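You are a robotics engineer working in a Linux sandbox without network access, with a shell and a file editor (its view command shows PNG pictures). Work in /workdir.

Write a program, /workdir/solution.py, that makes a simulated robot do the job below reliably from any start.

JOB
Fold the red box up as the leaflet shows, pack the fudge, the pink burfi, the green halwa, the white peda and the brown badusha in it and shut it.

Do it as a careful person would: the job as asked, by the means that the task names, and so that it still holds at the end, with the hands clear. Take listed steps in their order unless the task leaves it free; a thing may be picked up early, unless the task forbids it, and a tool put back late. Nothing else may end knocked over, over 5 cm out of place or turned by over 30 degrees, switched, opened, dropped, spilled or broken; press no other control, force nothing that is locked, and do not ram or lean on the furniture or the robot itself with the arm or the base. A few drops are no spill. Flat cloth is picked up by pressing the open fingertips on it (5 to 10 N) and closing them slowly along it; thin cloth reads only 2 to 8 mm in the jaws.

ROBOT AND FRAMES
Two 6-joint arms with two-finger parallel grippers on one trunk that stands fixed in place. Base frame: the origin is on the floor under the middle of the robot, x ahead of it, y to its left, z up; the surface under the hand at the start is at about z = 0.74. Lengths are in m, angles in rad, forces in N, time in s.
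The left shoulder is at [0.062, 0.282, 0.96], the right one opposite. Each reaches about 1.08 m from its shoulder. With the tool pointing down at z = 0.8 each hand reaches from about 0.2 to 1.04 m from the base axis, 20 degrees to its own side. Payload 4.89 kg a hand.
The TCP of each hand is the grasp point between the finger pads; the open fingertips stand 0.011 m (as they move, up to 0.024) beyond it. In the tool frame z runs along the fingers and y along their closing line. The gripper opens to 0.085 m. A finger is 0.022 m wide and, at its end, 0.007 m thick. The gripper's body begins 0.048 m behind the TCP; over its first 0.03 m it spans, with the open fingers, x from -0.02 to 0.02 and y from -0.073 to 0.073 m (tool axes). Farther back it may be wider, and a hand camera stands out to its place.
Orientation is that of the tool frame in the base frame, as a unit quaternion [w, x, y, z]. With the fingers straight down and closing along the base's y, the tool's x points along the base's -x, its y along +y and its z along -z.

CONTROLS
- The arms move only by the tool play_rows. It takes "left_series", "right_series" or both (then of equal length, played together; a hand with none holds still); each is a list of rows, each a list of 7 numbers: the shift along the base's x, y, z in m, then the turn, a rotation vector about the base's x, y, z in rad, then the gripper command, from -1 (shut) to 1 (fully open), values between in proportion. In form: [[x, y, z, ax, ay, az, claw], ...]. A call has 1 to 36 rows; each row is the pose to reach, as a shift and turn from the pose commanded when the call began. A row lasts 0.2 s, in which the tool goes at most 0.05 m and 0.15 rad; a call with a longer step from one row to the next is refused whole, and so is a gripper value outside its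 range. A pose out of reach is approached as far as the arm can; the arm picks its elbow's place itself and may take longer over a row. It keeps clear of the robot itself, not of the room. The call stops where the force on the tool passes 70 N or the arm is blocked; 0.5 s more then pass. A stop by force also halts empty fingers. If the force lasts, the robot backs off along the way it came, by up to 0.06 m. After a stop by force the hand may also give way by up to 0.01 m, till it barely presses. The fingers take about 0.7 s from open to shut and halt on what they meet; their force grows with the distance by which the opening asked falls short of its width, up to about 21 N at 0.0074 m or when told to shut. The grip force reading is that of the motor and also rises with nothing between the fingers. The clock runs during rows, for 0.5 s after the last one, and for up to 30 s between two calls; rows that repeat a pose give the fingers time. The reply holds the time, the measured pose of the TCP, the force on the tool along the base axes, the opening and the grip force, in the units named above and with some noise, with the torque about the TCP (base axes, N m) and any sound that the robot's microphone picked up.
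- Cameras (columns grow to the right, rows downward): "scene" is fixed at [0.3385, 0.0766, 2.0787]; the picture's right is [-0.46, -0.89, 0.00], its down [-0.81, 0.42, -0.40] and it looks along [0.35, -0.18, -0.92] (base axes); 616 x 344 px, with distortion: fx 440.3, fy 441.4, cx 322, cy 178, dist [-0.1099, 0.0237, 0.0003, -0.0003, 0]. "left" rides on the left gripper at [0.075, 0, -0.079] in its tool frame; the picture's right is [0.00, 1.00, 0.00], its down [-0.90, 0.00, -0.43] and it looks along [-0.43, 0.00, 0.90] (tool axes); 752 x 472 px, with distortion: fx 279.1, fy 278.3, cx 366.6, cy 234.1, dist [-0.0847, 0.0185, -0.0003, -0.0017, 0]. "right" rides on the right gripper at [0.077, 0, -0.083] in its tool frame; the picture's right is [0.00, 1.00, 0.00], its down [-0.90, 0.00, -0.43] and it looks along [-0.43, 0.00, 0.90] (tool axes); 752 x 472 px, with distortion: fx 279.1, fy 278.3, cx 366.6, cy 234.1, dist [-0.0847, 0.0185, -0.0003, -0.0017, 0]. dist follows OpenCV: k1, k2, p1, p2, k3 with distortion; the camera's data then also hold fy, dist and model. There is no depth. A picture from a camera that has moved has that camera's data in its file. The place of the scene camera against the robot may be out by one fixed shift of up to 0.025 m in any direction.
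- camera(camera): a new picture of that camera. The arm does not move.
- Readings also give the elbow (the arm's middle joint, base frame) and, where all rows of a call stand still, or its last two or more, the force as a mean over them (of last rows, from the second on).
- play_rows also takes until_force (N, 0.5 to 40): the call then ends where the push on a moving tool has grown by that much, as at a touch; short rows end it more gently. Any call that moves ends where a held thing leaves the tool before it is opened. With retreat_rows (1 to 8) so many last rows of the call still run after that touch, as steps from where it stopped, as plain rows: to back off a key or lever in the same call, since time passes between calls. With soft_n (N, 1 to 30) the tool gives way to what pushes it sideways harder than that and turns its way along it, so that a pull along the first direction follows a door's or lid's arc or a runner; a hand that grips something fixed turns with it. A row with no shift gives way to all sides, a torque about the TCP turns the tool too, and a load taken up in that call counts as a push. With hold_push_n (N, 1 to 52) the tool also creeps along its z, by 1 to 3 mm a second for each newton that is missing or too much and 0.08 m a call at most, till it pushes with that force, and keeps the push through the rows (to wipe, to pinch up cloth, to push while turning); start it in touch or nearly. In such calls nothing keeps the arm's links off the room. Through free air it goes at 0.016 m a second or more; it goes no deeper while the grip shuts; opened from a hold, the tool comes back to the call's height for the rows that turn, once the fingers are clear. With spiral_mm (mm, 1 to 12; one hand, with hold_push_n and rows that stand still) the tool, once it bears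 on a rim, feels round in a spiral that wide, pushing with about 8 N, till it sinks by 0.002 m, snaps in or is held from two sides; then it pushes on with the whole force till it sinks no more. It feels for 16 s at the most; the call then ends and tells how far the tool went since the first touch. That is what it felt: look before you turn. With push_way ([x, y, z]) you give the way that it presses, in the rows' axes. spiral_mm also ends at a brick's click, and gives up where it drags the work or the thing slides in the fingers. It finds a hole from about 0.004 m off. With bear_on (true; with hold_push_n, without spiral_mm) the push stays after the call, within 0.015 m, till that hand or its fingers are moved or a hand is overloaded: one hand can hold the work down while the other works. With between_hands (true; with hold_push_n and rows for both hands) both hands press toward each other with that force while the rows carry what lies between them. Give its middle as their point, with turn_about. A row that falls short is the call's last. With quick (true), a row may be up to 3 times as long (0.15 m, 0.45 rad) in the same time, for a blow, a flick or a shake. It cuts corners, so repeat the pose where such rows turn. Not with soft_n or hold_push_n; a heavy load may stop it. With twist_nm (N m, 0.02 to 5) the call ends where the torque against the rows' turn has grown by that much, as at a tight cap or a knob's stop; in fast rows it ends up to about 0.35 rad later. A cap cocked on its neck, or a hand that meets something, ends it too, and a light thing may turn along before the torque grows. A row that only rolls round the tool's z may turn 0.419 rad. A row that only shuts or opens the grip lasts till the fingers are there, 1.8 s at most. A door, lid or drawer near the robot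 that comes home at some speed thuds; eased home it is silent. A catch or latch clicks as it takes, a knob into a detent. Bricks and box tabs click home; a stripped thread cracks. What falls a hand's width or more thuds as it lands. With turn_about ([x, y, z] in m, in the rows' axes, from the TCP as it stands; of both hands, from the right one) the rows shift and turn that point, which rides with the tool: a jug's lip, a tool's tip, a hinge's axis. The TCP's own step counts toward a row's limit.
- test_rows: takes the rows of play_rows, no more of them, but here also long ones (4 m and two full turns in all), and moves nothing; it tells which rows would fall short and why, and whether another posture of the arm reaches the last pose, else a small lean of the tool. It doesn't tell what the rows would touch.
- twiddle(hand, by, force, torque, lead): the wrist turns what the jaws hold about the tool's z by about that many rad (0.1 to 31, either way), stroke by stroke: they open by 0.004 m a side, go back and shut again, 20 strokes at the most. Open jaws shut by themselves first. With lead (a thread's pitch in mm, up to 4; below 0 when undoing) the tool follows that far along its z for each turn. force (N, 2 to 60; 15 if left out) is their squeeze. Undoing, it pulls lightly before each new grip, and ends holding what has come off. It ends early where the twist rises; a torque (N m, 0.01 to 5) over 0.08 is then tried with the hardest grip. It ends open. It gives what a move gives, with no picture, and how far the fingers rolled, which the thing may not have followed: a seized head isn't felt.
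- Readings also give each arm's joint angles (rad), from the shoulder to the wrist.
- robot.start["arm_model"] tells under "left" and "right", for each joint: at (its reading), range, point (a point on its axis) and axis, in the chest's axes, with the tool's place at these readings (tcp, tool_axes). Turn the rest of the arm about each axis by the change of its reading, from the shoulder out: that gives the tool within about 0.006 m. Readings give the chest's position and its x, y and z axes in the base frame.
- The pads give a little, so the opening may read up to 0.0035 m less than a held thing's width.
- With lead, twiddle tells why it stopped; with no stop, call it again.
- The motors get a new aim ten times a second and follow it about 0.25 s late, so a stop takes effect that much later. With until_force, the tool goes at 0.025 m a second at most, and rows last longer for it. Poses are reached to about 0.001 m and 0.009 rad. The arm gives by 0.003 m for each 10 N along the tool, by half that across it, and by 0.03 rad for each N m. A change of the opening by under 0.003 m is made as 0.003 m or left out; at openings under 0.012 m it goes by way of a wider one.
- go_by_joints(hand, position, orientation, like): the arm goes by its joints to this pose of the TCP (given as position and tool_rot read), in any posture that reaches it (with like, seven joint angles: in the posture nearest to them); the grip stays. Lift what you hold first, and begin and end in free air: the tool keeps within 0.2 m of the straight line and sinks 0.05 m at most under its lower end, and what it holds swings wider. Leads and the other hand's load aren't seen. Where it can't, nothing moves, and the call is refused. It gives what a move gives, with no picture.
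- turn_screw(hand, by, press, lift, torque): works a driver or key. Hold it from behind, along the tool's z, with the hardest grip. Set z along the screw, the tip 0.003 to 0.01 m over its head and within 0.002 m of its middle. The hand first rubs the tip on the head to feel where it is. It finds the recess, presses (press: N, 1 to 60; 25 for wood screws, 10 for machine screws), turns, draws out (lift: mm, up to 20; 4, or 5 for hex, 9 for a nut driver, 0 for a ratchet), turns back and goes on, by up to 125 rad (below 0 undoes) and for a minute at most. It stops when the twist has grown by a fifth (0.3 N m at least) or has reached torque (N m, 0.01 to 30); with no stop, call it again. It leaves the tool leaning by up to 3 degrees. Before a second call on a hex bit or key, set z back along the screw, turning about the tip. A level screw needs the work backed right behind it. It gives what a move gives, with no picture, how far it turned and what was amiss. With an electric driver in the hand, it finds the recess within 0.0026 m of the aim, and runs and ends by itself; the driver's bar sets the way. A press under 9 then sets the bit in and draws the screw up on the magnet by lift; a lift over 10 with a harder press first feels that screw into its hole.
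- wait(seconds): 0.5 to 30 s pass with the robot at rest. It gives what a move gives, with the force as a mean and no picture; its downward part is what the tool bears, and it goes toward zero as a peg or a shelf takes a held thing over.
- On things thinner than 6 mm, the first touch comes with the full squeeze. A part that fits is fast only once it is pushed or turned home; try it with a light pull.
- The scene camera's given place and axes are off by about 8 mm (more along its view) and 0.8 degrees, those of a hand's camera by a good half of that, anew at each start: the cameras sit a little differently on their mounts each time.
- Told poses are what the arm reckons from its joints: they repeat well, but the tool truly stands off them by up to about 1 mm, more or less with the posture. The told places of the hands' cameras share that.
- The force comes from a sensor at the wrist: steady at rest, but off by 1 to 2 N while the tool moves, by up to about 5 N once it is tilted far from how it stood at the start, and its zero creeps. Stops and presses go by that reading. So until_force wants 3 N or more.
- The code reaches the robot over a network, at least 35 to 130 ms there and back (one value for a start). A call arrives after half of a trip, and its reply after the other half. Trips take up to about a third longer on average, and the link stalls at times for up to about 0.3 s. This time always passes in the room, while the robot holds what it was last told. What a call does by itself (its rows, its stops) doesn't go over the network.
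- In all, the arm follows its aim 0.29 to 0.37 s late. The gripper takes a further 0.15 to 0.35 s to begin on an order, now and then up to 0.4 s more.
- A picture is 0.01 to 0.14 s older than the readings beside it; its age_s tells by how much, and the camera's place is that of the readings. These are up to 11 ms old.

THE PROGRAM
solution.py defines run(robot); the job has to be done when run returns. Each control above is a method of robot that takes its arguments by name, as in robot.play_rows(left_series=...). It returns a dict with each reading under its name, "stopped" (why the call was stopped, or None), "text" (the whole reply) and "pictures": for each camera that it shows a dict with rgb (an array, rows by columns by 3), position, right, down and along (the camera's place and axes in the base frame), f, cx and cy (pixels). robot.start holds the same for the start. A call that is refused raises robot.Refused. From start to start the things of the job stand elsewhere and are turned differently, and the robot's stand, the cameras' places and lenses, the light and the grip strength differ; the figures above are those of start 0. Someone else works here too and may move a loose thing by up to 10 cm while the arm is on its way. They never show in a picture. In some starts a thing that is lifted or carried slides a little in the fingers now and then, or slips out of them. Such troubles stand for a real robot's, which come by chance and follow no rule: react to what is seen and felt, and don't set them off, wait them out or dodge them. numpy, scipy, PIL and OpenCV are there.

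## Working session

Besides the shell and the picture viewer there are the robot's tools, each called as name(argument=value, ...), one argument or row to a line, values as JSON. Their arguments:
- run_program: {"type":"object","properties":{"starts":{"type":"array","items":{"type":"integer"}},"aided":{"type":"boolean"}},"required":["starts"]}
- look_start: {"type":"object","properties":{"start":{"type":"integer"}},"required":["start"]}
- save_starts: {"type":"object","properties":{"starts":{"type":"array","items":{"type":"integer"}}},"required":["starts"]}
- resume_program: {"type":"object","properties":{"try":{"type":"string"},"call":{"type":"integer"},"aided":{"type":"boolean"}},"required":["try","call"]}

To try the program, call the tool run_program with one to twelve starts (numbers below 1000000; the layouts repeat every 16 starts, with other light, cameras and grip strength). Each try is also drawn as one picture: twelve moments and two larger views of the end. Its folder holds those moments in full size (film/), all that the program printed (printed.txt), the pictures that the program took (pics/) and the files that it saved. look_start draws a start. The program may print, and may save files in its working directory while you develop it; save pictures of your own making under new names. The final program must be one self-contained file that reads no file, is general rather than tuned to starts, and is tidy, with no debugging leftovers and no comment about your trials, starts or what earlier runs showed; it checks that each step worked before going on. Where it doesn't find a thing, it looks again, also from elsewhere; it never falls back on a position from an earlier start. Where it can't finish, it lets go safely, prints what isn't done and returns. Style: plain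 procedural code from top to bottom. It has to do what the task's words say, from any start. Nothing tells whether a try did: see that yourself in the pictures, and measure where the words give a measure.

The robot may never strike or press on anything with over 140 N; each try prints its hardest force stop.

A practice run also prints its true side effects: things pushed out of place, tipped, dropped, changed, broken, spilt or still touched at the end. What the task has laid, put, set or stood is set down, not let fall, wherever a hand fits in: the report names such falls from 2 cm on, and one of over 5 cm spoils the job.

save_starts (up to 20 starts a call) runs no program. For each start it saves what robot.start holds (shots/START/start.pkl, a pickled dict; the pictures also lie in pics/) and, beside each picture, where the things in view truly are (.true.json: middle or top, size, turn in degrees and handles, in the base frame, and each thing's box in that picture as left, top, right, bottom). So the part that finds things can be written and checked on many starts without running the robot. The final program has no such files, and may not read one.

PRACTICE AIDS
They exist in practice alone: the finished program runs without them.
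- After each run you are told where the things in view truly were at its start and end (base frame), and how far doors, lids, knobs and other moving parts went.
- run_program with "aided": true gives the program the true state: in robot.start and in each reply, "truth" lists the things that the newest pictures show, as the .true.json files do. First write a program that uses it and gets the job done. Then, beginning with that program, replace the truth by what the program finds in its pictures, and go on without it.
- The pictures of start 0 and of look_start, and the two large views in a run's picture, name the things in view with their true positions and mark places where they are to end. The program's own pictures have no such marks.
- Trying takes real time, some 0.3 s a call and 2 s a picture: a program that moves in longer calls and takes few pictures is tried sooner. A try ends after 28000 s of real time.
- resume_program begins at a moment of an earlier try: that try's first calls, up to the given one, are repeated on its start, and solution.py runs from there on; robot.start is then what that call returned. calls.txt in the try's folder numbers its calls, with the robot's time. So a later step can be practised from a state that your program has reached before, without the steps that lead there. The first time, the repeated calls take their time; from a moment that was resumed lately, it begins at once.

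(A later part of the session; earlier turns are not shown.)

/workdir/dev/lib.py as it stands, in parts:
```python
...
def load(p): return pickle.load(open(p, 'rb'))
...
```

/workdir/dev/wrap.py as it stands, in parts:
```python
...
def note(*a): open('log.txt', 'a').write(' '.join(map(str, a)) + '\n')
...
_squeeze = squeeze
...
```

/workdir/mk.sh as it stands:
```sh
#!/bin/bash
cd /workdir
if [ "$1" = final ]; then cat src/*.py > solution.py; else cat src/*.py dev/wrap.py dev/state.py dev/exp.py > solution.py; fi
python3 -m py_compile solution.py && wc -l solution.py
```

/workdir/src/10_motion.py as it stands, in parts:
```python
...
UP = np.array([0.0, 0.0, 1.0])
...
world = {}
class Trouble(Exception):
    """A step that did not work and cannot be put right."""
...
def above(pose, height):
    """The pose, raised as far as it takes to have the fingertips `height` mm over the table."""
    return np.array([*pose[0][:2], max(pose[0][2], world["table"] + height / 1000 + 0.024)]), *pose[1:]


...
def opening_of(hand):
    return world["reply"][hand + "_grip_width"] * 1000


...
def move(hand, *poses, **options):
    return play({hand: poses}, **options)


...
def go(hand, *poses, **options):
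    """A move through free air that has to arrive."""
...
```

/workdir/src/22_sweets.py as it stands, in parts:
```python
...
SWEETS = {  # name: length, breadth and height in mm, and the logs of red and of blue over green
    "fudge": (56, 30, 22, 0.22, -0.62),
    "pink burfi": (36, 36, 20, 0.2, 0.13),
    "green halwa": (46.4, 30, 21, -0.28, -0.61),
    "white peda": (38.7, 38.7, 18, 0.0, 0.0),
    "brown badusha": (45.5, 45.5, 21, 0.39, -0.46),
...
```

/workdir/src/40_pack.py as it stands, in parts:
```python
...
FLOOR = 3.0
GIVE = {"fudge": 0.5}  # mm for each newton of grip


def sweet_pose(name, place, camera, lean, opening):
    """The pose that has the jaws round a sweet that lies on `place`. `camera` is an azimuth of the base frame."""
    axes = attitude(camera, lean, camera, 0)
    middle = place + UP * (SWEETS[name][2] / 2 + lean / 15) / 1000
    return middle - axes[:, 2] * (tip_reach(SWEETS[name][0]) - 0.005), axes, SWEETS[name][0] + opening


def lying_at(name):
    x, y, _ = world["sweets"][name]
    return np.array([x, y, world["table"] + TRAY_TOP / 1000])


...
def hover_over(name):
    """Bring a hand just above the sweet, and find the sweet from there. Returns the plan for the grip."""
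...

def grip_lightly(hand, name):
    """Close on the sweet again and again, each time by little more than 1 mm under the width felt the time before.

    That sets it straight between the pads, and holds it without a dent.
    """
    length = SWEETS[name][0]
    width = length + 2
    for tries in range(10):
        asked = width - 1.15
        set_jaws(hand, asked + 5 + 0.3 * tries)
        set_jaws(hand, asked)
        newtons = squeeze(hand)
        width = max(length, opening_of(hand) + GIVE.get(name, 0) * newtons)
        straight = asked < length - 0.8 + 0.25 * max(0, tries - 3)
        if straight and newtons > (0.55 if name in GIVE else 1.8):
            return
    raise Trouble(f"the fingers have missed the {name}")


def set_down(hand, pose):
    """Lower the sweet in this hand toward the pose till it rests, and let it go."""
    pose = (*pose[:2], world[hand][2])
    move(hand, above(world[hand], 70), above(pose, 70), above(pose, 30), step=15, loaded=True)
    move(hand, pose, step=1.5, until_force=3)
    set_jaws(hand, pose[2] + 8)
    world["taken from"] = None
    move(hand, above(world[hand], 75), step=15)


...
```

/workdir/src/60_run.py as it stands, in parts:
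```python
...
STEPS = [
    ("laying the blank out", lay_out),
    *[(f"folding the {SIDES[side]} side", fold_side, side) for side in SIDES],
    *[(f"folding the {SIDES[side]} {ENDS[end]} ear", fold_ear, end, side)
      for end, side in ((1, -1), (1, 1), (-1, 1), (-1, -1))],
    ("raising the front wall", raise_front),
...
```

```bash
cd /workdir && for r in 049_start19 050_start19 051_start19 052_start3; do echo "== $r"; sed -n '/^LAST = /,$p' runs/$r/solution.py | cut -c1-200 | head -32; grep -v -E "^[0-9]+ t" runs/$r/log.txt | head -24 | cut -c1-230; done
```

```text
== 049_start19
LAST = 99
def patch():
    name = 'pink burfi'
    hand, camera, lean = hover_over(name)
    grip = sweet_pose(name, lying_at(name), camera, lean, 12)
    go(hand, above(grip, 58))
    move(hand, grip, step=5, until_force=4)
    for hands, a, d in ((HANDS, 34.6, 4.4), (HANDS, 34.2, 4.4), (HANDS, 35.4, 4.4), (HANDS, 35.8, 4.4), (['left'], 34.8, 4.4), (['left'], 34.6, 4.4), (['left'], 34.2, 4.4), (['left'], 35.4, 4.4), (['l
        def both(o): play({h: [(*world[h][:2], o + 20 * (h == 'right'))] for h in hands}, loaded=True)
        line = ''; free = ''
        for _ in range(12):
            both(a + d); t0 = world['reply']['clock']; w = opening_of('left')
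            both(a); line += '%.1f/%.1f ' % (grip_force(hand), world['reply']['clock'] - t0); free += '%.1f,%.1f ' % (w, opening_of('right'))
        note('note', len(hands), a, d, line); note('note   free', free)
    raise Done
  SWEET burfi err(-1.5 0.0 y-1) at(-287 40 14 t0) 
note 2 34.6 4.4 3.9/2.2 2.5/1.8 3.1/1.4 3.3/1.8 3.2/1.7 3.2/1.3 2.9/1.3 3.3/1.4 3.6/1.7 3.0/1.2 3.0/1.3 3.7/1.1 
note   free 38.8,54.8 38.8,54.8 38.8,54.8 38.8,54.8 38.8,54.8 38.8,54.8 38.8,54.8 38.8,54.8 38.8,54.8 38.8,54.8 38.8,54.8 38.8,54.8 
note 2 34.2 4.4 6.4/2.2 6.7/2.1 6.7/2.0 6.5/2.2 7.0/2.2 6.6/2.0 6.8/1.9 7.1/1.9 7.0/2.4 6.6/2.0 6.4/2.0 6.4/2.0 
note   free 38.8,54.0 38.4,54.0 38.4,54.0 38.4,54.0 38.4,54.0 38.4,54.0 38.4,54.0 38.4,54.0 38.4,54.0 38.4,54.0 38.4,54.0 38.4,54.0 
note 2 35.4 4.4 0.2/1.3 0.1/1.3 0.5/1.3 0.0/1.1 0.1/1.1 0.1/1.3 0.1/1.3 0.0/1.3 0.0/1.1 0.0/1.3 0.0/1.3 0.1/1.3 
note   free 39.6,56.0 40.0,56.0 40.0,56.0 40.0,56.0 40.0,56.0 40.0,56.0 40.0,56.0 40.0,56.0 40.0,56.0 40.0,56.0 40.0,56.0 40.0,56.0 
note 2 35.8 4.4 0.0/1.7 0.1/1.7 0.1/1.1 0.0/1.3 0.0/1.7 0.0/1.3 0.1/1.7 0.1/1.3 0.1/1.7 0.0/1.3 0.1/1.3 0.2/1.3 
note   free 40.0,56.0 40.0,56.0 40.0,56.0 40.0,56.0 40.0,56.0 40.0,56.0 40.0,56.0 40.0,56.0 40.0,56.0 40.0,56.0 40.0,56.0 40.0,56.0 
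note 1 34.8 4.4 33.1/2.1 2.6/1.6 3.0/1.1 2.8/1.3 3.0/1.4 3.3/1.4 2.9/1.4 3.2/1.3 3.2/1.3 3.0/1.1 2.9/1.3 3.1/1.4 
note   free 38.8,56.0 38.8,56.0 39.6,56.0 39.6,56.0 39.6,56.0 39.6,56.0 39.6,56.0 39.6,56.0 39.6,56.0 39.6,56.0 39.6,56.0 39.6,56.0 
note 1 34.6 4.4 3.4/1.4 3.1/1.4 3.3/1.3 3.5/1.4 3.3/1.4 3.0/1.4 3.7/1.3 3.2/1.1 3.3/1.1 3.1/1.3 3.3/1.4 3.3/1.2 
note   free 38.8,56.0 38.8,56.0 38.8,56.0 38.8,56.0 38.8,56.0 38.8,56.0 38.8,56.0 38.8,56.0 38.8,56.0 38.8,56.0 38.8,56.0 38.8,56.0 
note 1 34.2 4.4 6.6/2.0 6.9/2.2 6.4/2.0 6.9/2.2 7.4/2.0 7.0/2.2 5.8/2.0 6.9/2.1 6.8/1.8 7.0/1.9 7.1/1.9 6.5/2.0 
note   free 38.8,56.0 38.4,56.0 38.4,56.0 38.4,56.0 38.4,56.0 38.4,56.0 38.4,56.0 38.4,56.0 38.4,56.0 38.4,56.0 38.4,56.0 38.4,56.0 
note 1 35.4 4.4 1.0/1.8 0.4/1.4 0.6/1.2 0.0/1.2 0.0/1.1 0.0/1.1 0.1/1.1 0.2/1.4 0.0/1.4 0.1/1.4 0.0/1.4 0.0/1.3 
note   free 39.6,56.0 40.0,56.0 40.0,56.0 40.0,56.0 40.0,56.0 40.0,56.0 40.0,56.0 40.0,56.0 40.0,56.0 40.0,56.0 40.0,56.0 40.0,56.0 
note 1 35.8 4.4 0.0/1.3 0.0/1.2 0.1/1.4 0.2/1.2 0.0/1.3 0.0/1.1 0.1/1.3 0.1/1.5 0.0/1.1 0.0/1.4 0.0/1.2 0.1/1.1 
note   free 40.0,56.0 40.0,56.0 40.0,56.0 40.0,56.0 40.0,56.0 40.0,56.0 40.0,56.0 40.0,56.0 40.0,56.0 40.0,56.0 40.0,56.0 40.0,56.0 
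note 1 34.6 3.05 0.2/0.9 0.1/0.9 0.0/0.9 0.1/0.9 0.0/1.0 0.0/1.0 0.1/1.0 0.1/0.9 0.0/0.9 0.0/0.9 0.0/1.0 0.0/1.0 
note   free 36.0,56.0 36.0,56.0 36.0,56.0 36.0,56.0 36.0,56.0 36.0,56.0 36.0,56.0 36.0,56.0 36.0,56.0 36.0,56.0 36.0,56.0 36.0,56.0 
note 1 34.6 9 4.4/2.3 3.1/1.4 3.2/1.2 3.4/1.4 2.7/1.4 3.4/1.3 3.4/1.1 3.8/1.1 3.4/1.3 3.6/1.4 3.1/1.4 3.3/1.4 
note   free 44.0,56.0 43.6,56.0 43.6,56.0 43.6,56.0 43.6,56.0 43.6,56.0 43.6,56.0 43.6,56.0 43.6,56.0 43.6,56.0 43.6,56.0 43.6,56.0 
== 050_start19
LAST = 99
def patch():
    name = 'pink burfi'
    hand, camera, lean = hover_over(name)
    grip = sweet_pose(name, lying_at(name), camera, lean, 12)
    go(hand, above(grip, 58))
    move(hand, grip, step=5, until_force=4)
    rng = np.random.default_rng(1); D = []
    for i in range(330):
        a = 36 - rng.uniform(0.2, 2.6); o = a + rng.choice([rng.uniform(4, 7), rng.uniform(7, 20)]); style = i % 3
        set_jaws(hand, o); t0 = world['reply']['clock']; w = opening_of(hand)
        p, A, _ = world[hand]
        if style == 0: set_jaws(hand, a)
        elif style == 1: move(hand, (p + UP * 0.001, A, a), *[(p, A, a)] * 5, loaded=True)
        else: move(hand, *[(p, A, x) for x in np.linspace(o, a, 7)[1:]], *[(p, A, a)] * 2, loaded=True)
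        D.append((style, o, w, a, opening_of(hand), grip_force(hand), world['reply']['clock'] - t0))
    np.save('D.npy', D)
    set_jaws(hand, 48)
    raise Done
  SWEET burfi err(-0.5 -0.5 y0) at(-287 40 14 t0) 
== 051_start19
LAST = 99
def patch():
    name = 'pink burfi'
    hand, camera, lean = hover_over(name)
    grip = sweet_pose(name, lying_at(name), camera, lean, 12)
    go(hand, above(grip, 58))
    move(hand, grip, step=5, until_force=4)
    R = world['robot'].r
    r = R.test_rows(left_series=[[0, 0, 0, 0, 0, 0, 0]]); note('note', list(r), r['text'][:300])
    polls = 'left_finger_force' in r
    r = R.camera(camera='scene'); note('note', list(r))
    rng = np.random.default_rng(1)
    for i in range(24 if polls else 70):
        a = 36 - (0.5, 1.4)[i % 2]; o = a + rng.uniform(4, 12)
        set_jaws(hand, o); t0 = world['reply']['clock']; w = opening_of(hand)
        p, A, _ = world[hand]
        move(hand, (p + UP * 0.0005 * (-1) ** i, A, a), loaded=True)
        rs = [world['reply']] + ([R.test_rows(left_series=[[0, 0, 0, 0, 0, 0, 0]]) for _ in range(9)] if polls else [R.wait(seconds=0.5)])
        note('note %.1f>%.1f' % (w, a), *['%.1f:%.1f/%.1f' % (r['clock'] - t0, r['left_grip_width'] * 1000, r['left_finger_force']) for r in rs])
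    set_jaws(hand, 48)
    raise Done
  SWEET burfi err(-0.5 -0.5 y0) at(-287 40 14 t0) 
note ['stopped', 'text', 'every row is in reach', 'truth', 'pictures'] every row is in reach
note ['stopped', 'text', 'taken', 'truth', 'pictures']
note 44.0>35.5 1.3:36.0/0.0 2.4:36.0/0.1
note 46.0>34.6 2.1:36.0/3.6 3.3:36.0/3.4
note 40.8>35.5 1.3:36.0/0.5 2.5:36.0/0.6
note 46.0>34.6 2.2:36.0/3.0 3.3:36.0/4.4
note 41.6>35.5 1.3:36.0/0.6 2.4:36.0/0.3
note 42.0>34.6 2.2:36.0/3.6 3.3:36.0/3.8
note 46.8>35.5 1.3:36.0/0.7 2.4:36.0/0.5
note 42.0>34.6 1.9:36.0/4.1 3.1:36.0/3.4
note 43.6>35.5 1.4:36.0/0.5 2.5:36.0/0.9
note 38.8>34.6 2.1:36.0/4.1 3.3:36.0/3.9
note 45.6>35.5 1.3:36.0/0.6 2.4:36.0/0.5
note 42.8>34.6 2.1:36.0/4.0 3.3:36.0/3.9
note 42.8>35.5 1.4:36.0/0.5 2.5:36.0/0.6
note 44.8>34.6 2.1:36.0/3.8 3.3:36.0/3.9
note 41.6>35.5 1.1:36.0/1.0 2.3:36.0/0.9
note 42.0>34.6 2.3:36.0/3.8 3.5:36.0/4.2
note 40.8>35.5 1.3:36.0/0.6 2.4:36.0/0.4
note 42.0>34.6 2.2:36.0/3.7 3.3:36.0/3.8
note 41.6>35.5 1.4:36.0/0.7 2.5:36.0/0.2
note 40.8>34.6 2.2:36.0/3.7 3.3:36.0/3.7
note 45.6>35.5 1.3:36.0/1.1 2.4:36.0/0.9
== 052_start3
LAST = 99
def patch(): pass
def probe():
    name = 'fudge'
    hand, camera, lean = hover_over(name)
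    t = TRUE[name]; note('note est', np.round(world['sweets'][name], 3), t['centre'], t['yaw'], hand, lean)
    camera += wrap(t['yaw'] - world['sweets'][name][2], 180); world['sweets'][name] = (*t['centre'][:2], t['yaw'])
    grip = sweet_pose(name, lying_at(name), camera, lean, 12)
    go(hand, above(grip, 58))
    move(hand, grip, step=5, until_force=4)
    for a in np.arange(56.2, 52.3, -0.3):
        line = 'note %.1f: ' % a
        for k in range(4):
            set_jaws(hand, 60 + 0.2 * k); t0 = world['reply']['clock']
            set_jaws(hand, a); line += '%.1f/%.1f/%.1f ' % (opening_of(hand), grip_force(hand), world['reply']['clock'] - t0)
            if world['reply']['stopped']: note(line, 'DENT'); set_jaws(hand, 66); raise Done
        if a > 54.4:
            p, A, o = world[hand]; u = p + UP * 0.012
            s = move(hand, (u, A, o), (u + UP * 0.02, A, o), (u, A, o), step=20, loaded=True)
            world['reply'] = world['robot'].wait(seconds=4); see(hand)
            line += 'lift z%.3f t%.0f w%.1f g%.1f F%.2f %s' % (TRUE[name]['centre'][2], TRUE[name]['tilt'], opening_of(hand), grip_force(hand), force(hand)[2], s and 'LEFT')
            move(hand, (p, A, o), step=3, until_force=3); set_jaws(hand, 60); world['reply'] = world['robot'].wait(seconds=2); line += ' F%.2f' % force(hand)[2]
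            move(hand, (p, A, 60.0))
        note(line)
    set_jaws(hand, 66); raise Done
STEPS[0] = ('probe', probe)
  SWEET fudge err(2.0 4.0 y0) at(-374 80 15 t0) burfi err(1.0 3.0 y5) at(-340 125 14 t0) halwa err(2.5 4.5 y0) at(-296 161 14 t0)  peda err(3.5 2.0 y0) at(-262 205 13 t0) dusha err(2.0 1.5 y0) at(-219 241 14 t0) 
STEP 0 probe call 5 cpu 4
  SWEET fudge err(4.5 0.0 y-1) at(-374 80 15 t0) 
note est [ 0.745  0.254 68.   ] [0.74, 0.254, 0.755] -111.0 left 6
note 56.2: 56.3/0.2/1.4 56.3/0.1/1.4 56.3/0.0/1.4 56.3/0.1/1.4 lift z0.755 t0 w56.3 g0.0 F0.80 None F0.20
note 55.9: 56.3/0.0/1.1 56.3/0.0/1.4 56.3/0.1/1.4 56.3/0.0/1.4 lift z0.755 t0 w56.3 g0.1 F0.70 None F0.40
note 55.6: 56.1/0.8/1.4 56.1/0.2/1.2 56.1/0.2/1.2 56.1/0.1/1.2 lift z0.755 t0 w56.1 g0.1 F0.80 None F0.60
note 55.3: 56.1/0.1/1.4 56.1/0.1/1.2 55.7/0.8/1.3 56.1/1.1/1.4 lift z0.765 t0 w55.7 g0.5 F-0.10 None F0.60
note 55.0: 55.2/0.9/1.1 55.7/1.0/1.4 55.7/0.3/1.1 55.2/0.7/1.4 lift z0.767 t0 w55.2 g1.3 F0.10 None F1.00
note 54.7: 55.7/1.1/1.1 55.2/0.7/1.4 55.7/0.8/1.4 55.7/0.5/1.4 lift z0.765 t0 w56.1 g0.9 F0.50 None F0.30
note 54.4: 55.2/1.6/1.3 53.9/3.6/1.6 55.2/1.0/1.4 54.8/1.5/1.2 lift z0.766 t0 w54.8 g1.7 F0.30 None F1.10
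note 54.1: 54.8/1.2/1.4 53.7/9.8/1.2 54.3/0.0/1.3 54.3/0.2/1.4 
note 53.8: 53.7/0.3/1.1 53.7/0.1/1.1 53.7/0.0/1.4 53.7/0.1/1.1 
note 53.5: 53.7/0.0/1.4 53.7/0.2/1.1 53.7/0.1/1.4 53.7/0.0/1.4 
note 53.2: 53.7/0.1/1.4 53.7/0.0/1.2 53.7/0.1/1.2 53.7/0.0/1.3 
note 52.9: 53.2/0.9/1.4 53.7/1.1/1.1 53.7/0.3/1.4 53.2/1.1/1.4 
note 52.6: 53.7/1.1/1.4 52.8/1.0/1.4 53.2/0.8/1.1 53.7/0.9/1.4 
note 52.3: 53.2/0.9/1.2 52.8/0.0/2.0  DENT
```

```bash
cd /workdir && python3 - <<'E'
import numpy as np, cv2
D=np.load('runs/050_start19/D.npy')
im=np.full((700,1500,3),255,np.uint8)
for s in range(3):
    d=D[D[:,0]==s]; ox=s*500+30
    for x in np.arange(0,2.7,.5): cv2.line(im,(int(ox+x*170),0),(int(ox+x*170),700),(220,)*3); cv2.putText(im,'%.1f'%x,(int(ox+x*170),345),0,.4,(0,0,0))
    for r in d:
        x=int(ox+(36-r[3])*170)
        cv2.circle(im,(x,int(330-(r[6]-1)*100)),2,(255,0,0) if r[4]<36.2 else (0,160,0),-1); cv2.circle(im,(x,int(690-min(r[5],16)*20)),2,(0,0,255),-1)
    print(s,np.unique(d[:,4].round(1),return_counts=True))
cv2.imwrite('v/a.png',im)
E
for r in 052_start6 052_start8; do grep -E "^note [0-9]" runs/$r/log.txt | cut -c1-130; done
```

```text
0 (array([36.]), array([110]))
1 (array([36.]), array([110]))
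2 (array([36. , 36.4, 36.8, 37.2, 37.6]), array([93,  5,  7,  3,  2]))
note 56.2: 56.4/0.0/1.6 56.4/0.0/1.6 56.4/0.2/1.5 56.4/0.2/1.6 lift z0.755 t0 w56.4 g0.0 F0.00 None F0.30
note 55.9: 56.4/0.2/1.2 56.4/0.1/1.3 56.4/0.1/1.1 56.4/0.0/1.4 lift z0.755 t0 w56.4 g0.0 F0.50 None F0.60
note 55.6: 55.6/1.2/1.1 55.9/1.6/1.2 55.9/0.2/1.3 55.9/0.1/1.1 lift z0.755 t0 w55.9 g0.1 F0.60 None F0.60
note 55.3: 55.9/0.0/1.1 55.9/0.0/1.4 55.9/0.2/1.3 55.9/0.1/1.3 lift z0.755 t0 w55.9 g0.0 F0.50 None F0.20
note 55.0: 55.6/0.9/1.1 55.6/1.0/1.4 55.9/1.2/1.1 55.1/1.4/1.3 lift z0.767 t0 w55.1 g0.6 F0.20 None F-0.30
note 54.7: 55.6/1.0/1.1 54.8/1.5/1.3 55.1/1.1/1.4 55.6/1.3/1.1 lift z0.767 t0 w55.6 g0.6 F-0.40 None F0.70
note 54.4: 54.8/1.5/1.1 54.0/3.8/1.5 54.0/3.9/1.7 55.9/0.0/1.8  DENT
note 56.2: 56.0/0.0/1.5 56.5/0.0/1.5 56.5/0.0/1.5 56.5/0.1/1.3 lift z0.755 t0 w56.5 g0.1 F0.20 None F0.30
note 55.9: 56.5/0.0/1.1 56.5/0.0/1.5 56.5/0.1/1.3 56.5/0.1/1.3 lift z0.755 t0 w56.5 g0.1 F-0.20 None F0.30
note 55.6: 56.5/0.0/1.3 56.5/0.0/1.3 56.5/0.0/1.1 56.5/0.1/1.1 lift z0.755 t0 w56.5 g0.1 F0.00 None F0.20
note 55.3: 55.5/1.2/1.1 56.0/1.1/1.1 56.0/0.6/1.1 56.0/0.1/1.3 lift z0.755 t0 w56.0 g0.3 F0.40 None F0.20
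note 55.0: 55.3/0.7/1.3 55.5/0.3/1.1 56.0/1.4/1.4 55.3/1.6/1.3 lift z0.767 t0 w55.3 g1.1 F-0.40 None F-0.10
note 54.7: 55.5/1.3/1.3 55.5/1.2/1.3 55.3/1.6/1.3 55.3/1.1/1.2 lift z0.768 t0 w55.3 g0.6 F-0.10 None F0.00
note 54.4: 54.8/1.7/1.3 59.5/1.7/1.8  DENT
```

View /workdir/v/a.png

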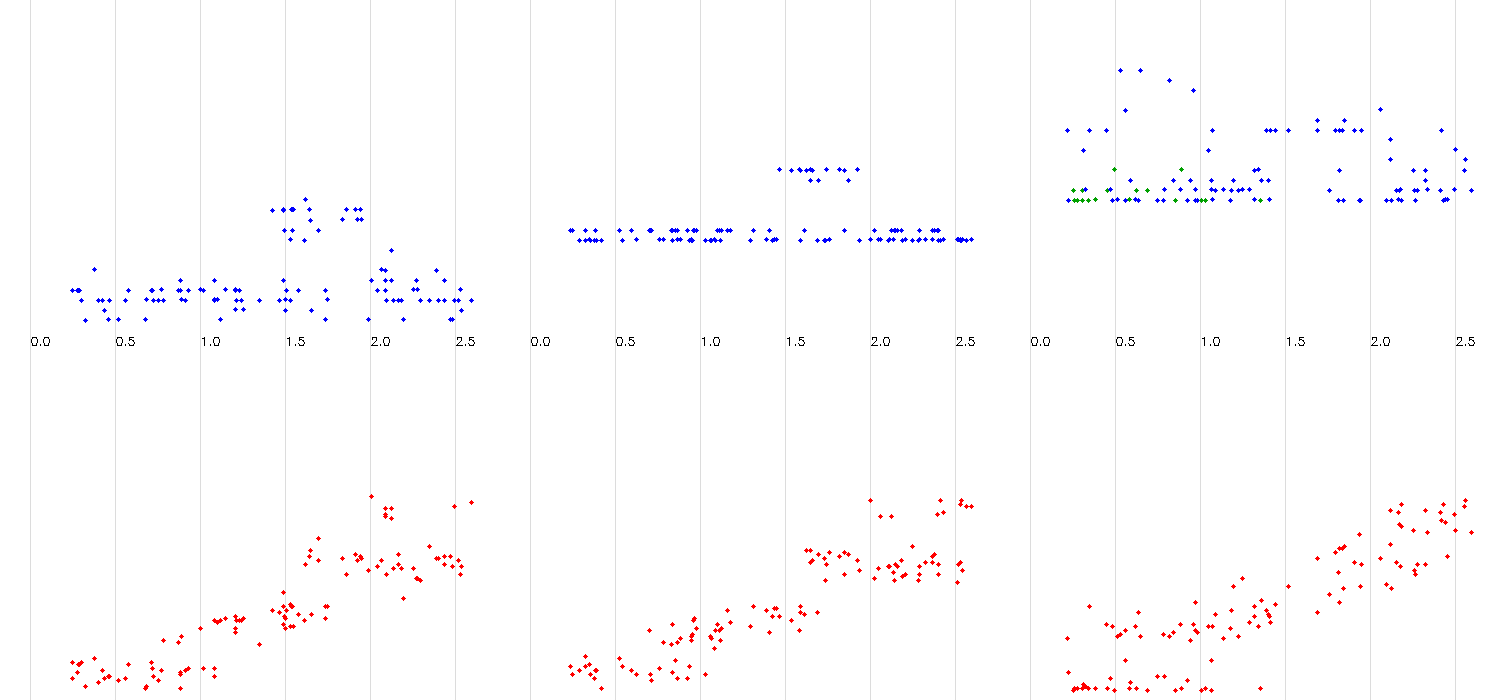

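```bash
cd /workdir && python3 - <<'E'
s=open('src/40_pack.py').read()
a=s.index('def grip_lightly'); b=s.index('def set_down')
s=s[:a]+'''def grip_lightly(hand, name):
    """Close on the sweet again and again, each time by about 1 mm under the width felt the time before.

    That sets it straight between the pads, and holds it without a dent.
    """
    give, under, enough = SOFT_GRIP if name == "fudge" else FIRM_GRIP
    length = SWEETS[name][0]
    width = length + 2
    for tries in range(14):
        asked = width - under - 0.04 * max(0, tries - 6)
        set_jaws(hand, asked + 5 + 0.3 * tries)
        set_jaws(hand, asked)
        newtons = squeeze(hand)
        if newtons > enough and asked < length - 0.65 + 0.25 * max(0, tries - 4):
            return
        if newtons < 0.2 and opening_of(hand) < length - 0.3:
            length = opening_of(hand)
        width = max(length, opening_of(hand) + give * newtons)
    raise Trouble(f"the fingers have missed the {name}")


'''+s[b:]
s=s.replace('''GIVE = {"fudge": 0.5}  # mm for each newton of grip
''','''SOFT_GRIP = (0.3, 0.88, 0.55)  # mm that the sweet gives for each N, mm to close under its width, N that hold it
FIRM_GRIP = (0.0, 1.15, 1.8)
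''')
open('src/40_pack.py','w').write(s)
E
cat > dev/exp.py <<'E'

LAST = 99
def patch(): pass
def probe():
    global squeeze, set_jaws
    name = 'fudge'
    hand, camera, lean = hover_over(name)
    rng = np.random.default_rng(1); rec = []; _sj = set_jaws; last = {}
    def set_jaws(h, o):
        t0 = world['reply']['clock']; _sj(h, o); last['s'] = '!' if world['reply']['stopped'] else ''
        last['t'] = world['reply']['clock'] - last.get('c', 0); last['c'] = world['reply']['clock']
    def squeeze(h):
        f = _squeeze(h); rec.append('%.2f>%.1f/%.1f%s%s' % (world[h][2], opening_of(h), f, '(%.1fs)' % last['t'] if last['t'] > 1.75 else '', last['s'])); return f
    p0 = lying_at(name)
    go(hand, above(sweet_pose(name, p0, camera, lean, 12), 58))
    for i in range(70):
        rec.clear()
        grip = sweet_pose(name, p0 + np.array([*rng.uniform(-1, 1, 2), 0]) / 1000, camera + rng.uniform(-1, 1), lean, 12)
        move(hand, grip, step=5)
        try: grip_lightly(hand, name)
        except Trouble: rec.append('MISSED')
        p, A, o = world[hand]; u = p + UP * 0.012
        s = move(hand, (u, A, o), (u + UP * 0.02, A, o), (u, A, o), step=20, loaded=True)
        note('note', i, *rec, '| %.1f' % _squeeze(hand), 'LEFT' if s else '')
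        move(hand, (p, A, o), step=4); _sj(hand, 66)
    raise Done
STEPS[0] = ('probe', probe)
E
./mk.sh
```

```text
1593 solution.py
```

run_program(
  starts=[32,19,8,24],
  aided=true,
)

```text
start 32: the program ran to its end; ended at 2755 s after 2275 calls; force stops 0; side effects: none; picture: runs/057_start32/film.png
truly, at the start (base frame, m): red box middle [0.729, -0.286, 0.741], turned 157.0 degrees; fudge middle [0.803, 0.066, 0.755], turned -79.0 degrees; red box inside top [0.729, -0.287, 0.743], turned 157.0 degrees; pink burfi middle [0.857, 0.08, 0.754], turned -86.0 degrees; green halwa middle [0.913, 0.082, 0.754], turned -80.0 degrees; white peda middle [0.968, 0.096, 0.753], turned -82.0 degrees; brown badusha middle [1.024, 0.098, 0.754], turned -82.0 degrees; red box right back ear middle [0.594, -0.344, 0.741], turned to 0.0 degrees (shut 90.0, open 0.0); red box right side middle [0.636, -0.245, 0.741], turned to -0.0 degrees (shut 90.0, open 0.0); red box right lid wing middle [0.561, -0.445, 0.741], turned to 0.0 degrees (shut 90.0, open 0.0); red box back wall middle [0.687, -0.384, 0.741], turned to -0.0 degrees (shut 90.0, open 0.0); red box right front ear middle [0.678, -0.147, 0.741], turned to -0.0 degrees (shut 90.0, open 0.0); red box lid middle [0.647, -0.478, 0.741], turned to -0.0 degrees (shut 90.0, open 0.0); red box front wall middle [0.772, -0.187, 0.741], turned to -0.0 degrees (shut 90.0, open 0.0); steel sweet tray middle [0.914, 0.085, 0.745], turned -82.0 degrees; red box lid flap middle [0.609, -0.568, 0.741], turned to 0.0 degrees (shut 90.0, open 0.0)
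truly, at the end (base frame, m): red box middle [0.729, -0.286, 0.741], turned 157.0 degrees; fudge middle [0.812, 0.07, 0.755], turned -80.0 degrees; red box inside top [0.729, -0.287, 0.743], turned 157.0 degrees; pink burfi middle [0.857, 0.08, 0.754], turned -86.0 degrees; green halwa middle [0.913, 0.082, 0.754], turned -80.0 degrees; white peda middle [0.968, 0.096, 0.753], turned -82.0 degrees; brown badusha middle [1.024, 0.098, 0.754], turned -82.0 degrees; steel sweet tray middle [0.914, 0.085, 0.745], turned -82.0 degrees; red box inner wall middle [0.794, -0.134, 0.741], turned to -0.0 degrees (shut 90.0, open 0.0); red box wall top middle [0.783, -0.161, 0.741], turned to -0.0 degrees (shut 90.0, open 0.0); red box right front ear middle [0.678, -0.147, 0.741], turned to -0.0 degrees (shut 90.0, open 0.0); red box front wall middle [0.772, -0.187, 0.741], turned to -0.0 degrees (shut 90.0, open 0.0); red box lid flap middle [0.609, -0.568, 0.741], turned to 0.0 degrees (shut 90.0, open 0.0); red box lid middle [0.647, -0.478, 0.741], turned to -0.0 degrees (shut 90.0, open 0.0); red box right lid wing middle [0.561, -0.445, 0.741], turned to 0.0 degrees (shut 90.0, open 0.0); red box left front ear middle [0.866, -0.227, 0.741], turned to -0.0 degrees (shut 90.0, open 0.0)
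truly, parts that move: red box right back ear turns from 90 (shut) to 0 (open) degrees: 0 at the start, 0 to 0 on the way, 0 at the end; red box right side turns from 90 (shut) to 0 (open) degrees: -0 at the start, -0 to -0 on the way, -0 at the end; red box right lid wing turns from 90 (shut) to 0 (open) degrees: 0 at the start, 0 to 0 on the way, 0 at the end; red box back wall turns from 90 (shut) to 0 (open) degrees: -0 at the start, -0 to -0 on the way, -0 at the end; red box right front ear turns from 90 (shut) to 0 (open) degrees: -0 at the start, -0 to -0 on the way, -0 at the end; red box lid turns from 90 (shut) to 0 (open) degrees: -0 at the start, -0 to -0 on the way, -0 at the end; red box front wall turns from 90 (shut) to 0 (open) degrees: -0 at the start, -0 to -0 on the way, -0 at the end; red box lid flap turns from 90 (shut) to 0 (open) degrees: 0 at the start, 0 to 0 on the way, 0 at the end

start 19: the program ran to its end; ended at 2457 s after 2035 calls; force stops 0; side effects: none; picture: runs/057_start19/film.png
truly, at the start (base frame, m): red box middle [0.792, -0.128, 0.741], turned -160.0 degrees; fudge middle [0.74, 0.254, 0.755], turned -111.0 degrees; red box inside top [0.793, -0.13, 0.743], turned -160.0 degrees; pink burfi middle [0.794, 0.237, 0.754], turned -118.0 degrees; green halwa middle [0.843, 0.208, 0.754], turned -112.0 degrees; white peda middle [0.896, 0.191, 0.753], turned -114.0 degrees; brown badusha middle [0.945, 0.163, 0.754], turned -114.0 degrees; red box right side middle [0.696, -0.163, 0.741], turned to -0.0 degrees (shut 90.0, open 0.0); red box right front ear middle [0.659, -0.062, 0.741], turned to -0.0 degrees (shut 90.0, open 0.0); red box right back ear middle [0.733, -0.263, 0.741],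 turned to 0.0 degrees (shut 90.0, open 0.0); red box front wall middle [0.755, -0.027, 0.741], turned to -0.0 degrees (shut 90.0, open 0.0); red box wall top middle [0.745, 0.0, 0.741], turned to -0.0 degrees (shut 90.0, open 0.0); red box back wall middle [0.829, -0.229, 0.741], turned to -0.0 degrees (shut 90.0, open 0.0); red box inner wall middle [0.735, 0.027, 0.741], turned to 0.0 degrees (shut 90.0, open 0.0); red box right lid wing middle [0.779, -0.359, 0.741], turned to 0.0 degrees (shut 90.0, open 0.0); steel sweet tray middle [0.845, 0.211, 0.745], turned -114.0 degrees
truly, at the end (base frame, m): red box middle [0.792, -0.128, 0.741], turned -160.0 degrees; fudge middle [0.745, 0.259, 0.755], turned -113.0 degrees; red box inside top [0.793, -0.13, 0.743], turned -160.0 degrees; pink burfi middle [0.794, 0.237, 0.754], turned -118.0 degrees; green halwa middle [0.843, 0.208, 0.754], turned -112.0 degrees; white peda middle [0.896, 0.191, 0.753], turned -114.0 degrees; brown badusha middle [0.945, 0.163, 0.754], turned -114.0 degrees; steel sweet tray middle [0.845, 0.211, 0.745], turned -114.0 degrees; red box inner wall middle [0.735, 0.027, 0.741], turned to 0.0 degrees (shut 90.0, open 0.0); red box wall top middle [0.745, 0.0, 0.741], turned to -0.0 degrees (shut 90.0, open 0.0); red box lid flap middle [0.898, -0.416, 0.741], turned to 0.0 degrees (shut 90.0, open 0.0); red box left front ear middle [0.851, 0.008, 0.741], turned to -0.0 degrees (shut 90.0, open 0.0); red box lid middle [0.864, -0.324, 0.741], turned to 0.0 degrees (shut 90.0, open 0.0); red box right lid wing middle [0.779, -0.359, 0.741], turned to 0.0 degrees (shut 90.0, open 0.0); red box front wall middle [0.755, -0.027, 0.741], turned to -0.0 degrees (shut 90.0, open 0.0);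 red box left lid wing middle [0.951, -0.296, 0.741], turned to 0.0 degrees (shut 90.0, open 0.0)
truly, parts that move: red box right side turns from 90 (shut) to 0 (open) degrees: -0 at the start, -0 to -0 on the way, -0 at the end; red box right front ear turns from 90 (shut) to 0 (open) degrees: -0 at the start, -0 to -0 on the way, -0 at the end; red box right back ear turns from 90 (shut) to 0 (open) degrees: 0 at the start, 0 to 0 on the way, 0 at the end; red box front wall turns from 90 (shut) to 0 (open) degrees: -0 at the start, -0 to -0 on the way, -0 at the end; red box wall top turns from 90 (shut) to 0 (open) degrees: -0 at the start, -0 to -0 on the way, -0 at the end; red box back wall turns from 90 (shut) to 0 (open) degrees: -0 at the start, -0 to -0 on the way, -0 at the end; red box inner wall turns from 90 (shut) to 0 (open) degrees: 0 at the start, 0 to 0 on the way, 0 at the end; red box right lid wing turns from 90 (shut) to 0 (open) degrees: 0 at the start, 0 to 0 on the way, 0 at the end

start 8: the program ran to its end; ended at 2668 s after 2265 calls; force stops 0; side effects: none; picture: runs/057_start8/film.png
truly, at the start (base frame, m): red box middle [0.656, -0.122, 0.741], turned 161.0 degrees; fudge middle [0.68, 0.396, 0.755], turned -152.0 degrees; red box inside top [0.656, -0.123, 0.743], turned 161.0 degrees; pink burfi middle [0.709, 0.347, 0.754], turned -159.0 degrees; green halwa middle [0.727, 0.294, 0.754], turned -153.0 degrees; white peda middle [0.755, 0.246, 0.753], turned -155.0 degrees; brown badusha middle [0.773, 0.192, 0.754], turned -155.0 degrees; red box right side middle [0.56, -0.088, 0.741], turned to -0.0 degrees (shut 90.0, open 0.0); steel sweet tray middle [0.73, 0.294, 0.745], turned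 -155.0 degrees; red box back wall middle [0.621, -0.223, 0.741], turned to -0.0 degrees (shut 90.0, open 0.0); red box right back ear middle [0.525, -0.189, 0.741], turned to 0.0 degrees (shut 90.0, open 0.0); red box front wall middle [0.692, -0.02, 0.741], turned to -0.0 degrees (shut 90.0, open 0.0); red box right front ear middle [0.596, 0.014, 0.741], turned to -0.0 degrees (shut 90.0, open 0.0); red box left side middle [0.753, -0.156, 0.741], turned to -0.0 degrees (shut 90.0, open 0.0); red box wall top middle [0.702, 0.007, 0.741], turned to -0.0 degrees (shut 90.0, open 0.0); red box inner wall middle [0.711, 0.034, 0.741], turned to 0.0 degrees (shut 90.0, open 0.0)
truly, at the end (base frame, m): red box middle [0.656, -0.122, 0.741], turned 161.0 degrees; fudge middle [0.688, 0.394, 0.755], turned -153.0 degrees; red box inside top [0.656, -0.123, 0.743], turned 161.0 degrees; pink burfi middle [0.709, 0.347, 0.754], turned -159.0 degrees; green halwa middle [0.727, 0.294, 0.754], turned -153.0 degrees; white peda middle [0.756, 0.245, 0.753], turned -155.0 degrees; brown badusha middle [0.773, 0.192, 0.754], turned -155.0 degrees; steel sweet tray middle [0.73, 0.294, 0.745], turned -155.0 degrees; red box lid flap middle [0.555, -0.411, 0.741], turned to 0.0 degrees (shut 90.0, open 0.0); red box right lid wing middle [0.499, -0.292, 0.741], turned to 0.0 degrees (shut 90.0, open 0.0); red box lid middle [0.587, -0.319, 0.741], turned to 0.0 degrees (shut 90.0, open 0.0); red box left lid wing middle [0.672, -0.353, 0.741], turned to 0.0 degrees (shut 90.0, open 0.0); red box back wall middle [0.621, -0.223, 0.741], turned to -0.0 degrees (shut 90.0, open 0.0); red box right back ear middle [0.525, -0.189, 0.741], turned to 0.0 degrees (shut 90.0, open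 0.0); red box left back ear middle [0.717, -0.256, 0.741], turned to 0.0 degrees (shut 90.0, open 0.0); red box inner wall middle [0.711, 0.034, 0.741], turned to 0.0 degrees (shut 90.0, open 0.0)
truly, parts that move: red box right side turns from 90 (shut) to 0 (open) degrees: -0 at the start, -0 to -0 on the way, -0 at the end; red box back wall turns from 90 (shut) to 0 (open) degrees: -0 at the start, -0 to -0 on the way, -0 at the end; red box right back ear turns from 90 (shut) to 0 (open) degrees: 0 at the start, 0 to 0 on the way, 0 at the end; red box front wall turns from 90 (shut) to 0 (open) degrees: -0 at the start, -0 to -0 on the way, -0 at the end; red box right front ear turns from 90 (shut) to 0 (open) degrees: -0 at the start, -0 to -0 on the way, -0 at the end; red box left side turns from 90 (shut) to 0 (open) degrees: -0 at the start, -0 to -0 on the way, -0 at the end; red box wall top turns from 90 (shut) to 0 (open) degrees: -0 at the start, -0 to -0 on the way, -0 at the end; red box inner wall turns from 90 (shut) to 0 (open) degrees: 0 at the start, 0 to 0 on the way, 0 at the end

start 24: the program ran to its end; ended at 4014 s after 3505 calls; force stops 0; side effects: none; picture: runs/057_start24/film.png
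truly, at the start (base frame, m): red box middle [0.656, -0.122, 0.741], turned 161.0 degrees; fudge middle [0.68, 0.396, 0.755], turned -152.0 degrees; red box inside top [0.656, -0.123, 0.743], turned 161.0 degrees; pink burfi middle [0.709, 0.347, 0.754], turned -159.0 degrees; green halwa middle [0.727, 0.294, 0.754], turned -153.0 degrees; white peda middle [0.755, 0.245, 0.753], turned -155.0 degrees; brown badusha middle [0.773, 0.192, 0.754], turned -155.0 degrees; red box front wall middle [0.692, -0.021, 0.741], turned to -0.0 degrees (shut 90.0, open 0.0); red box right side middle [0.56, -0.088, 0.741], turned to -0.0 degrees (shut 90.0, open 0.0); red box right front ear middle [0.596, 0.013, 0.741], turned to -0.0 degrees (shut 90.0, open 0.0); red box wall top middle [0.702, 0.007, 0.741], turned to -0.0 degrees (shut 90.0, open 0.0); red box inner wall middle [0.711, 0.033, 0.741], turned to 0.0 degrees (shut 90.0, open 0.0); red box left side middle [0.753, -0.156, 0.741], turned to -0.0 degrees (shut 90.0, open 0.0); red box back wall middle [0.621, -0.223, 0.741], turned to -0.0 degrees (shut 90.0, open 0.0); red box left front ear middle [0.788, -0.054, 0.741], turned to -0.0 degrees (shut 90.0, open 0.0); red box right back ear middle [0.525, -0.189, 0.741], turned to 0.0 degrees (shut 90.0, open 0.0)
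truly, at the end (base frame, m): red box middle [0.656, -0.122, 0.741], turned 161.0 degrees; fudge middle [0.692, 0.382, 0.755], turned -153.0 degrees; red box inside top [0.656, -0.123, 0.743], turned 161.0 degrees; pink burfi middle [0.709, 0.347, 0.754], turned -159.0 degrees; green halwa middle [0.727, 0.294, 0.754], turned -153.0 degrees; white peda middle [0.756, 0.245, 0.753], turned -155.0 degrees; brown badusha middle [0.773, 0.192, 0.754], turned -155.0 degrees; steel sweet tray middle [0.73, 0.294, 0.745], turned -155.0 degrees; red box lid flap middle [0.555, -0.411, 0.741], turned to 0.0 degrees (shut 90.0, open 0.0); red box right lid wing middle [0.499, -0.292, 0.741], turned to 0.0 degrees (shut 90.0, open 0.0); red box lid middle [0.587, -0.319, 0.741], turned to 0.0 degrees (shut 90.0, open 0.0); red box left lid wing middle [0.672, -0.353, 0.741], turned to 0.0 degrees (shut 90.0, open 0.0); red box back wall middle [0.621, -0.223, 0.741], turned to -0.0 degrees (shut 90.0, open 0.0); red box right back ear middle [0.525, -0.189, 0.741], turned to 0.0 degrees (shut 90.0, open 0.0); red box left back ear middle [0.717, -0.256, 0.741], turned to 0.0 degrees (shut 90.0, open 0.0); red box inner wall middle [0.711, 0.033, 0.741], turned to 0.0 degrees (shut 90.0, open 0.0)
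truly, parts that move: red box front wall turns from 90 (shut) to 0 (open) degrees: -0 at the start, -0 to -0 on the way, -0 at the end; red box right side turns from 90 (shut) to 0 (open) degrees: -0 at the start, -0 to -0 on the way, -0 at the end; red box right front ear turns from 90 (shut) to 0 (open) degrees: -0 at the start, -0 to -0 on the way, -0 at the end; red box wall top turns from 90 (shut) to 0 (open) degrees: -0 at the start, -0 to -0 on the way, -0 at the end; red box inner wall turns from 90 (shut) to 0 (open) degrees: 0 at the start, 0 to 0 on the way, 0 at the end; red box left side turns from 90 (shut) to 0 (open) degrees: -0 at the start, -0 to -0 on the way, -0 at the end; red box back wall turns from 90 (shut) to 0 (open) degrees: -0 at the start, -0 to -0 on the way, -0 at the end; red box left front ear turns from 90 (shut) to 0 (open) degrees: -0 at the start, -0 to -0 on the way, -0 at the end
```

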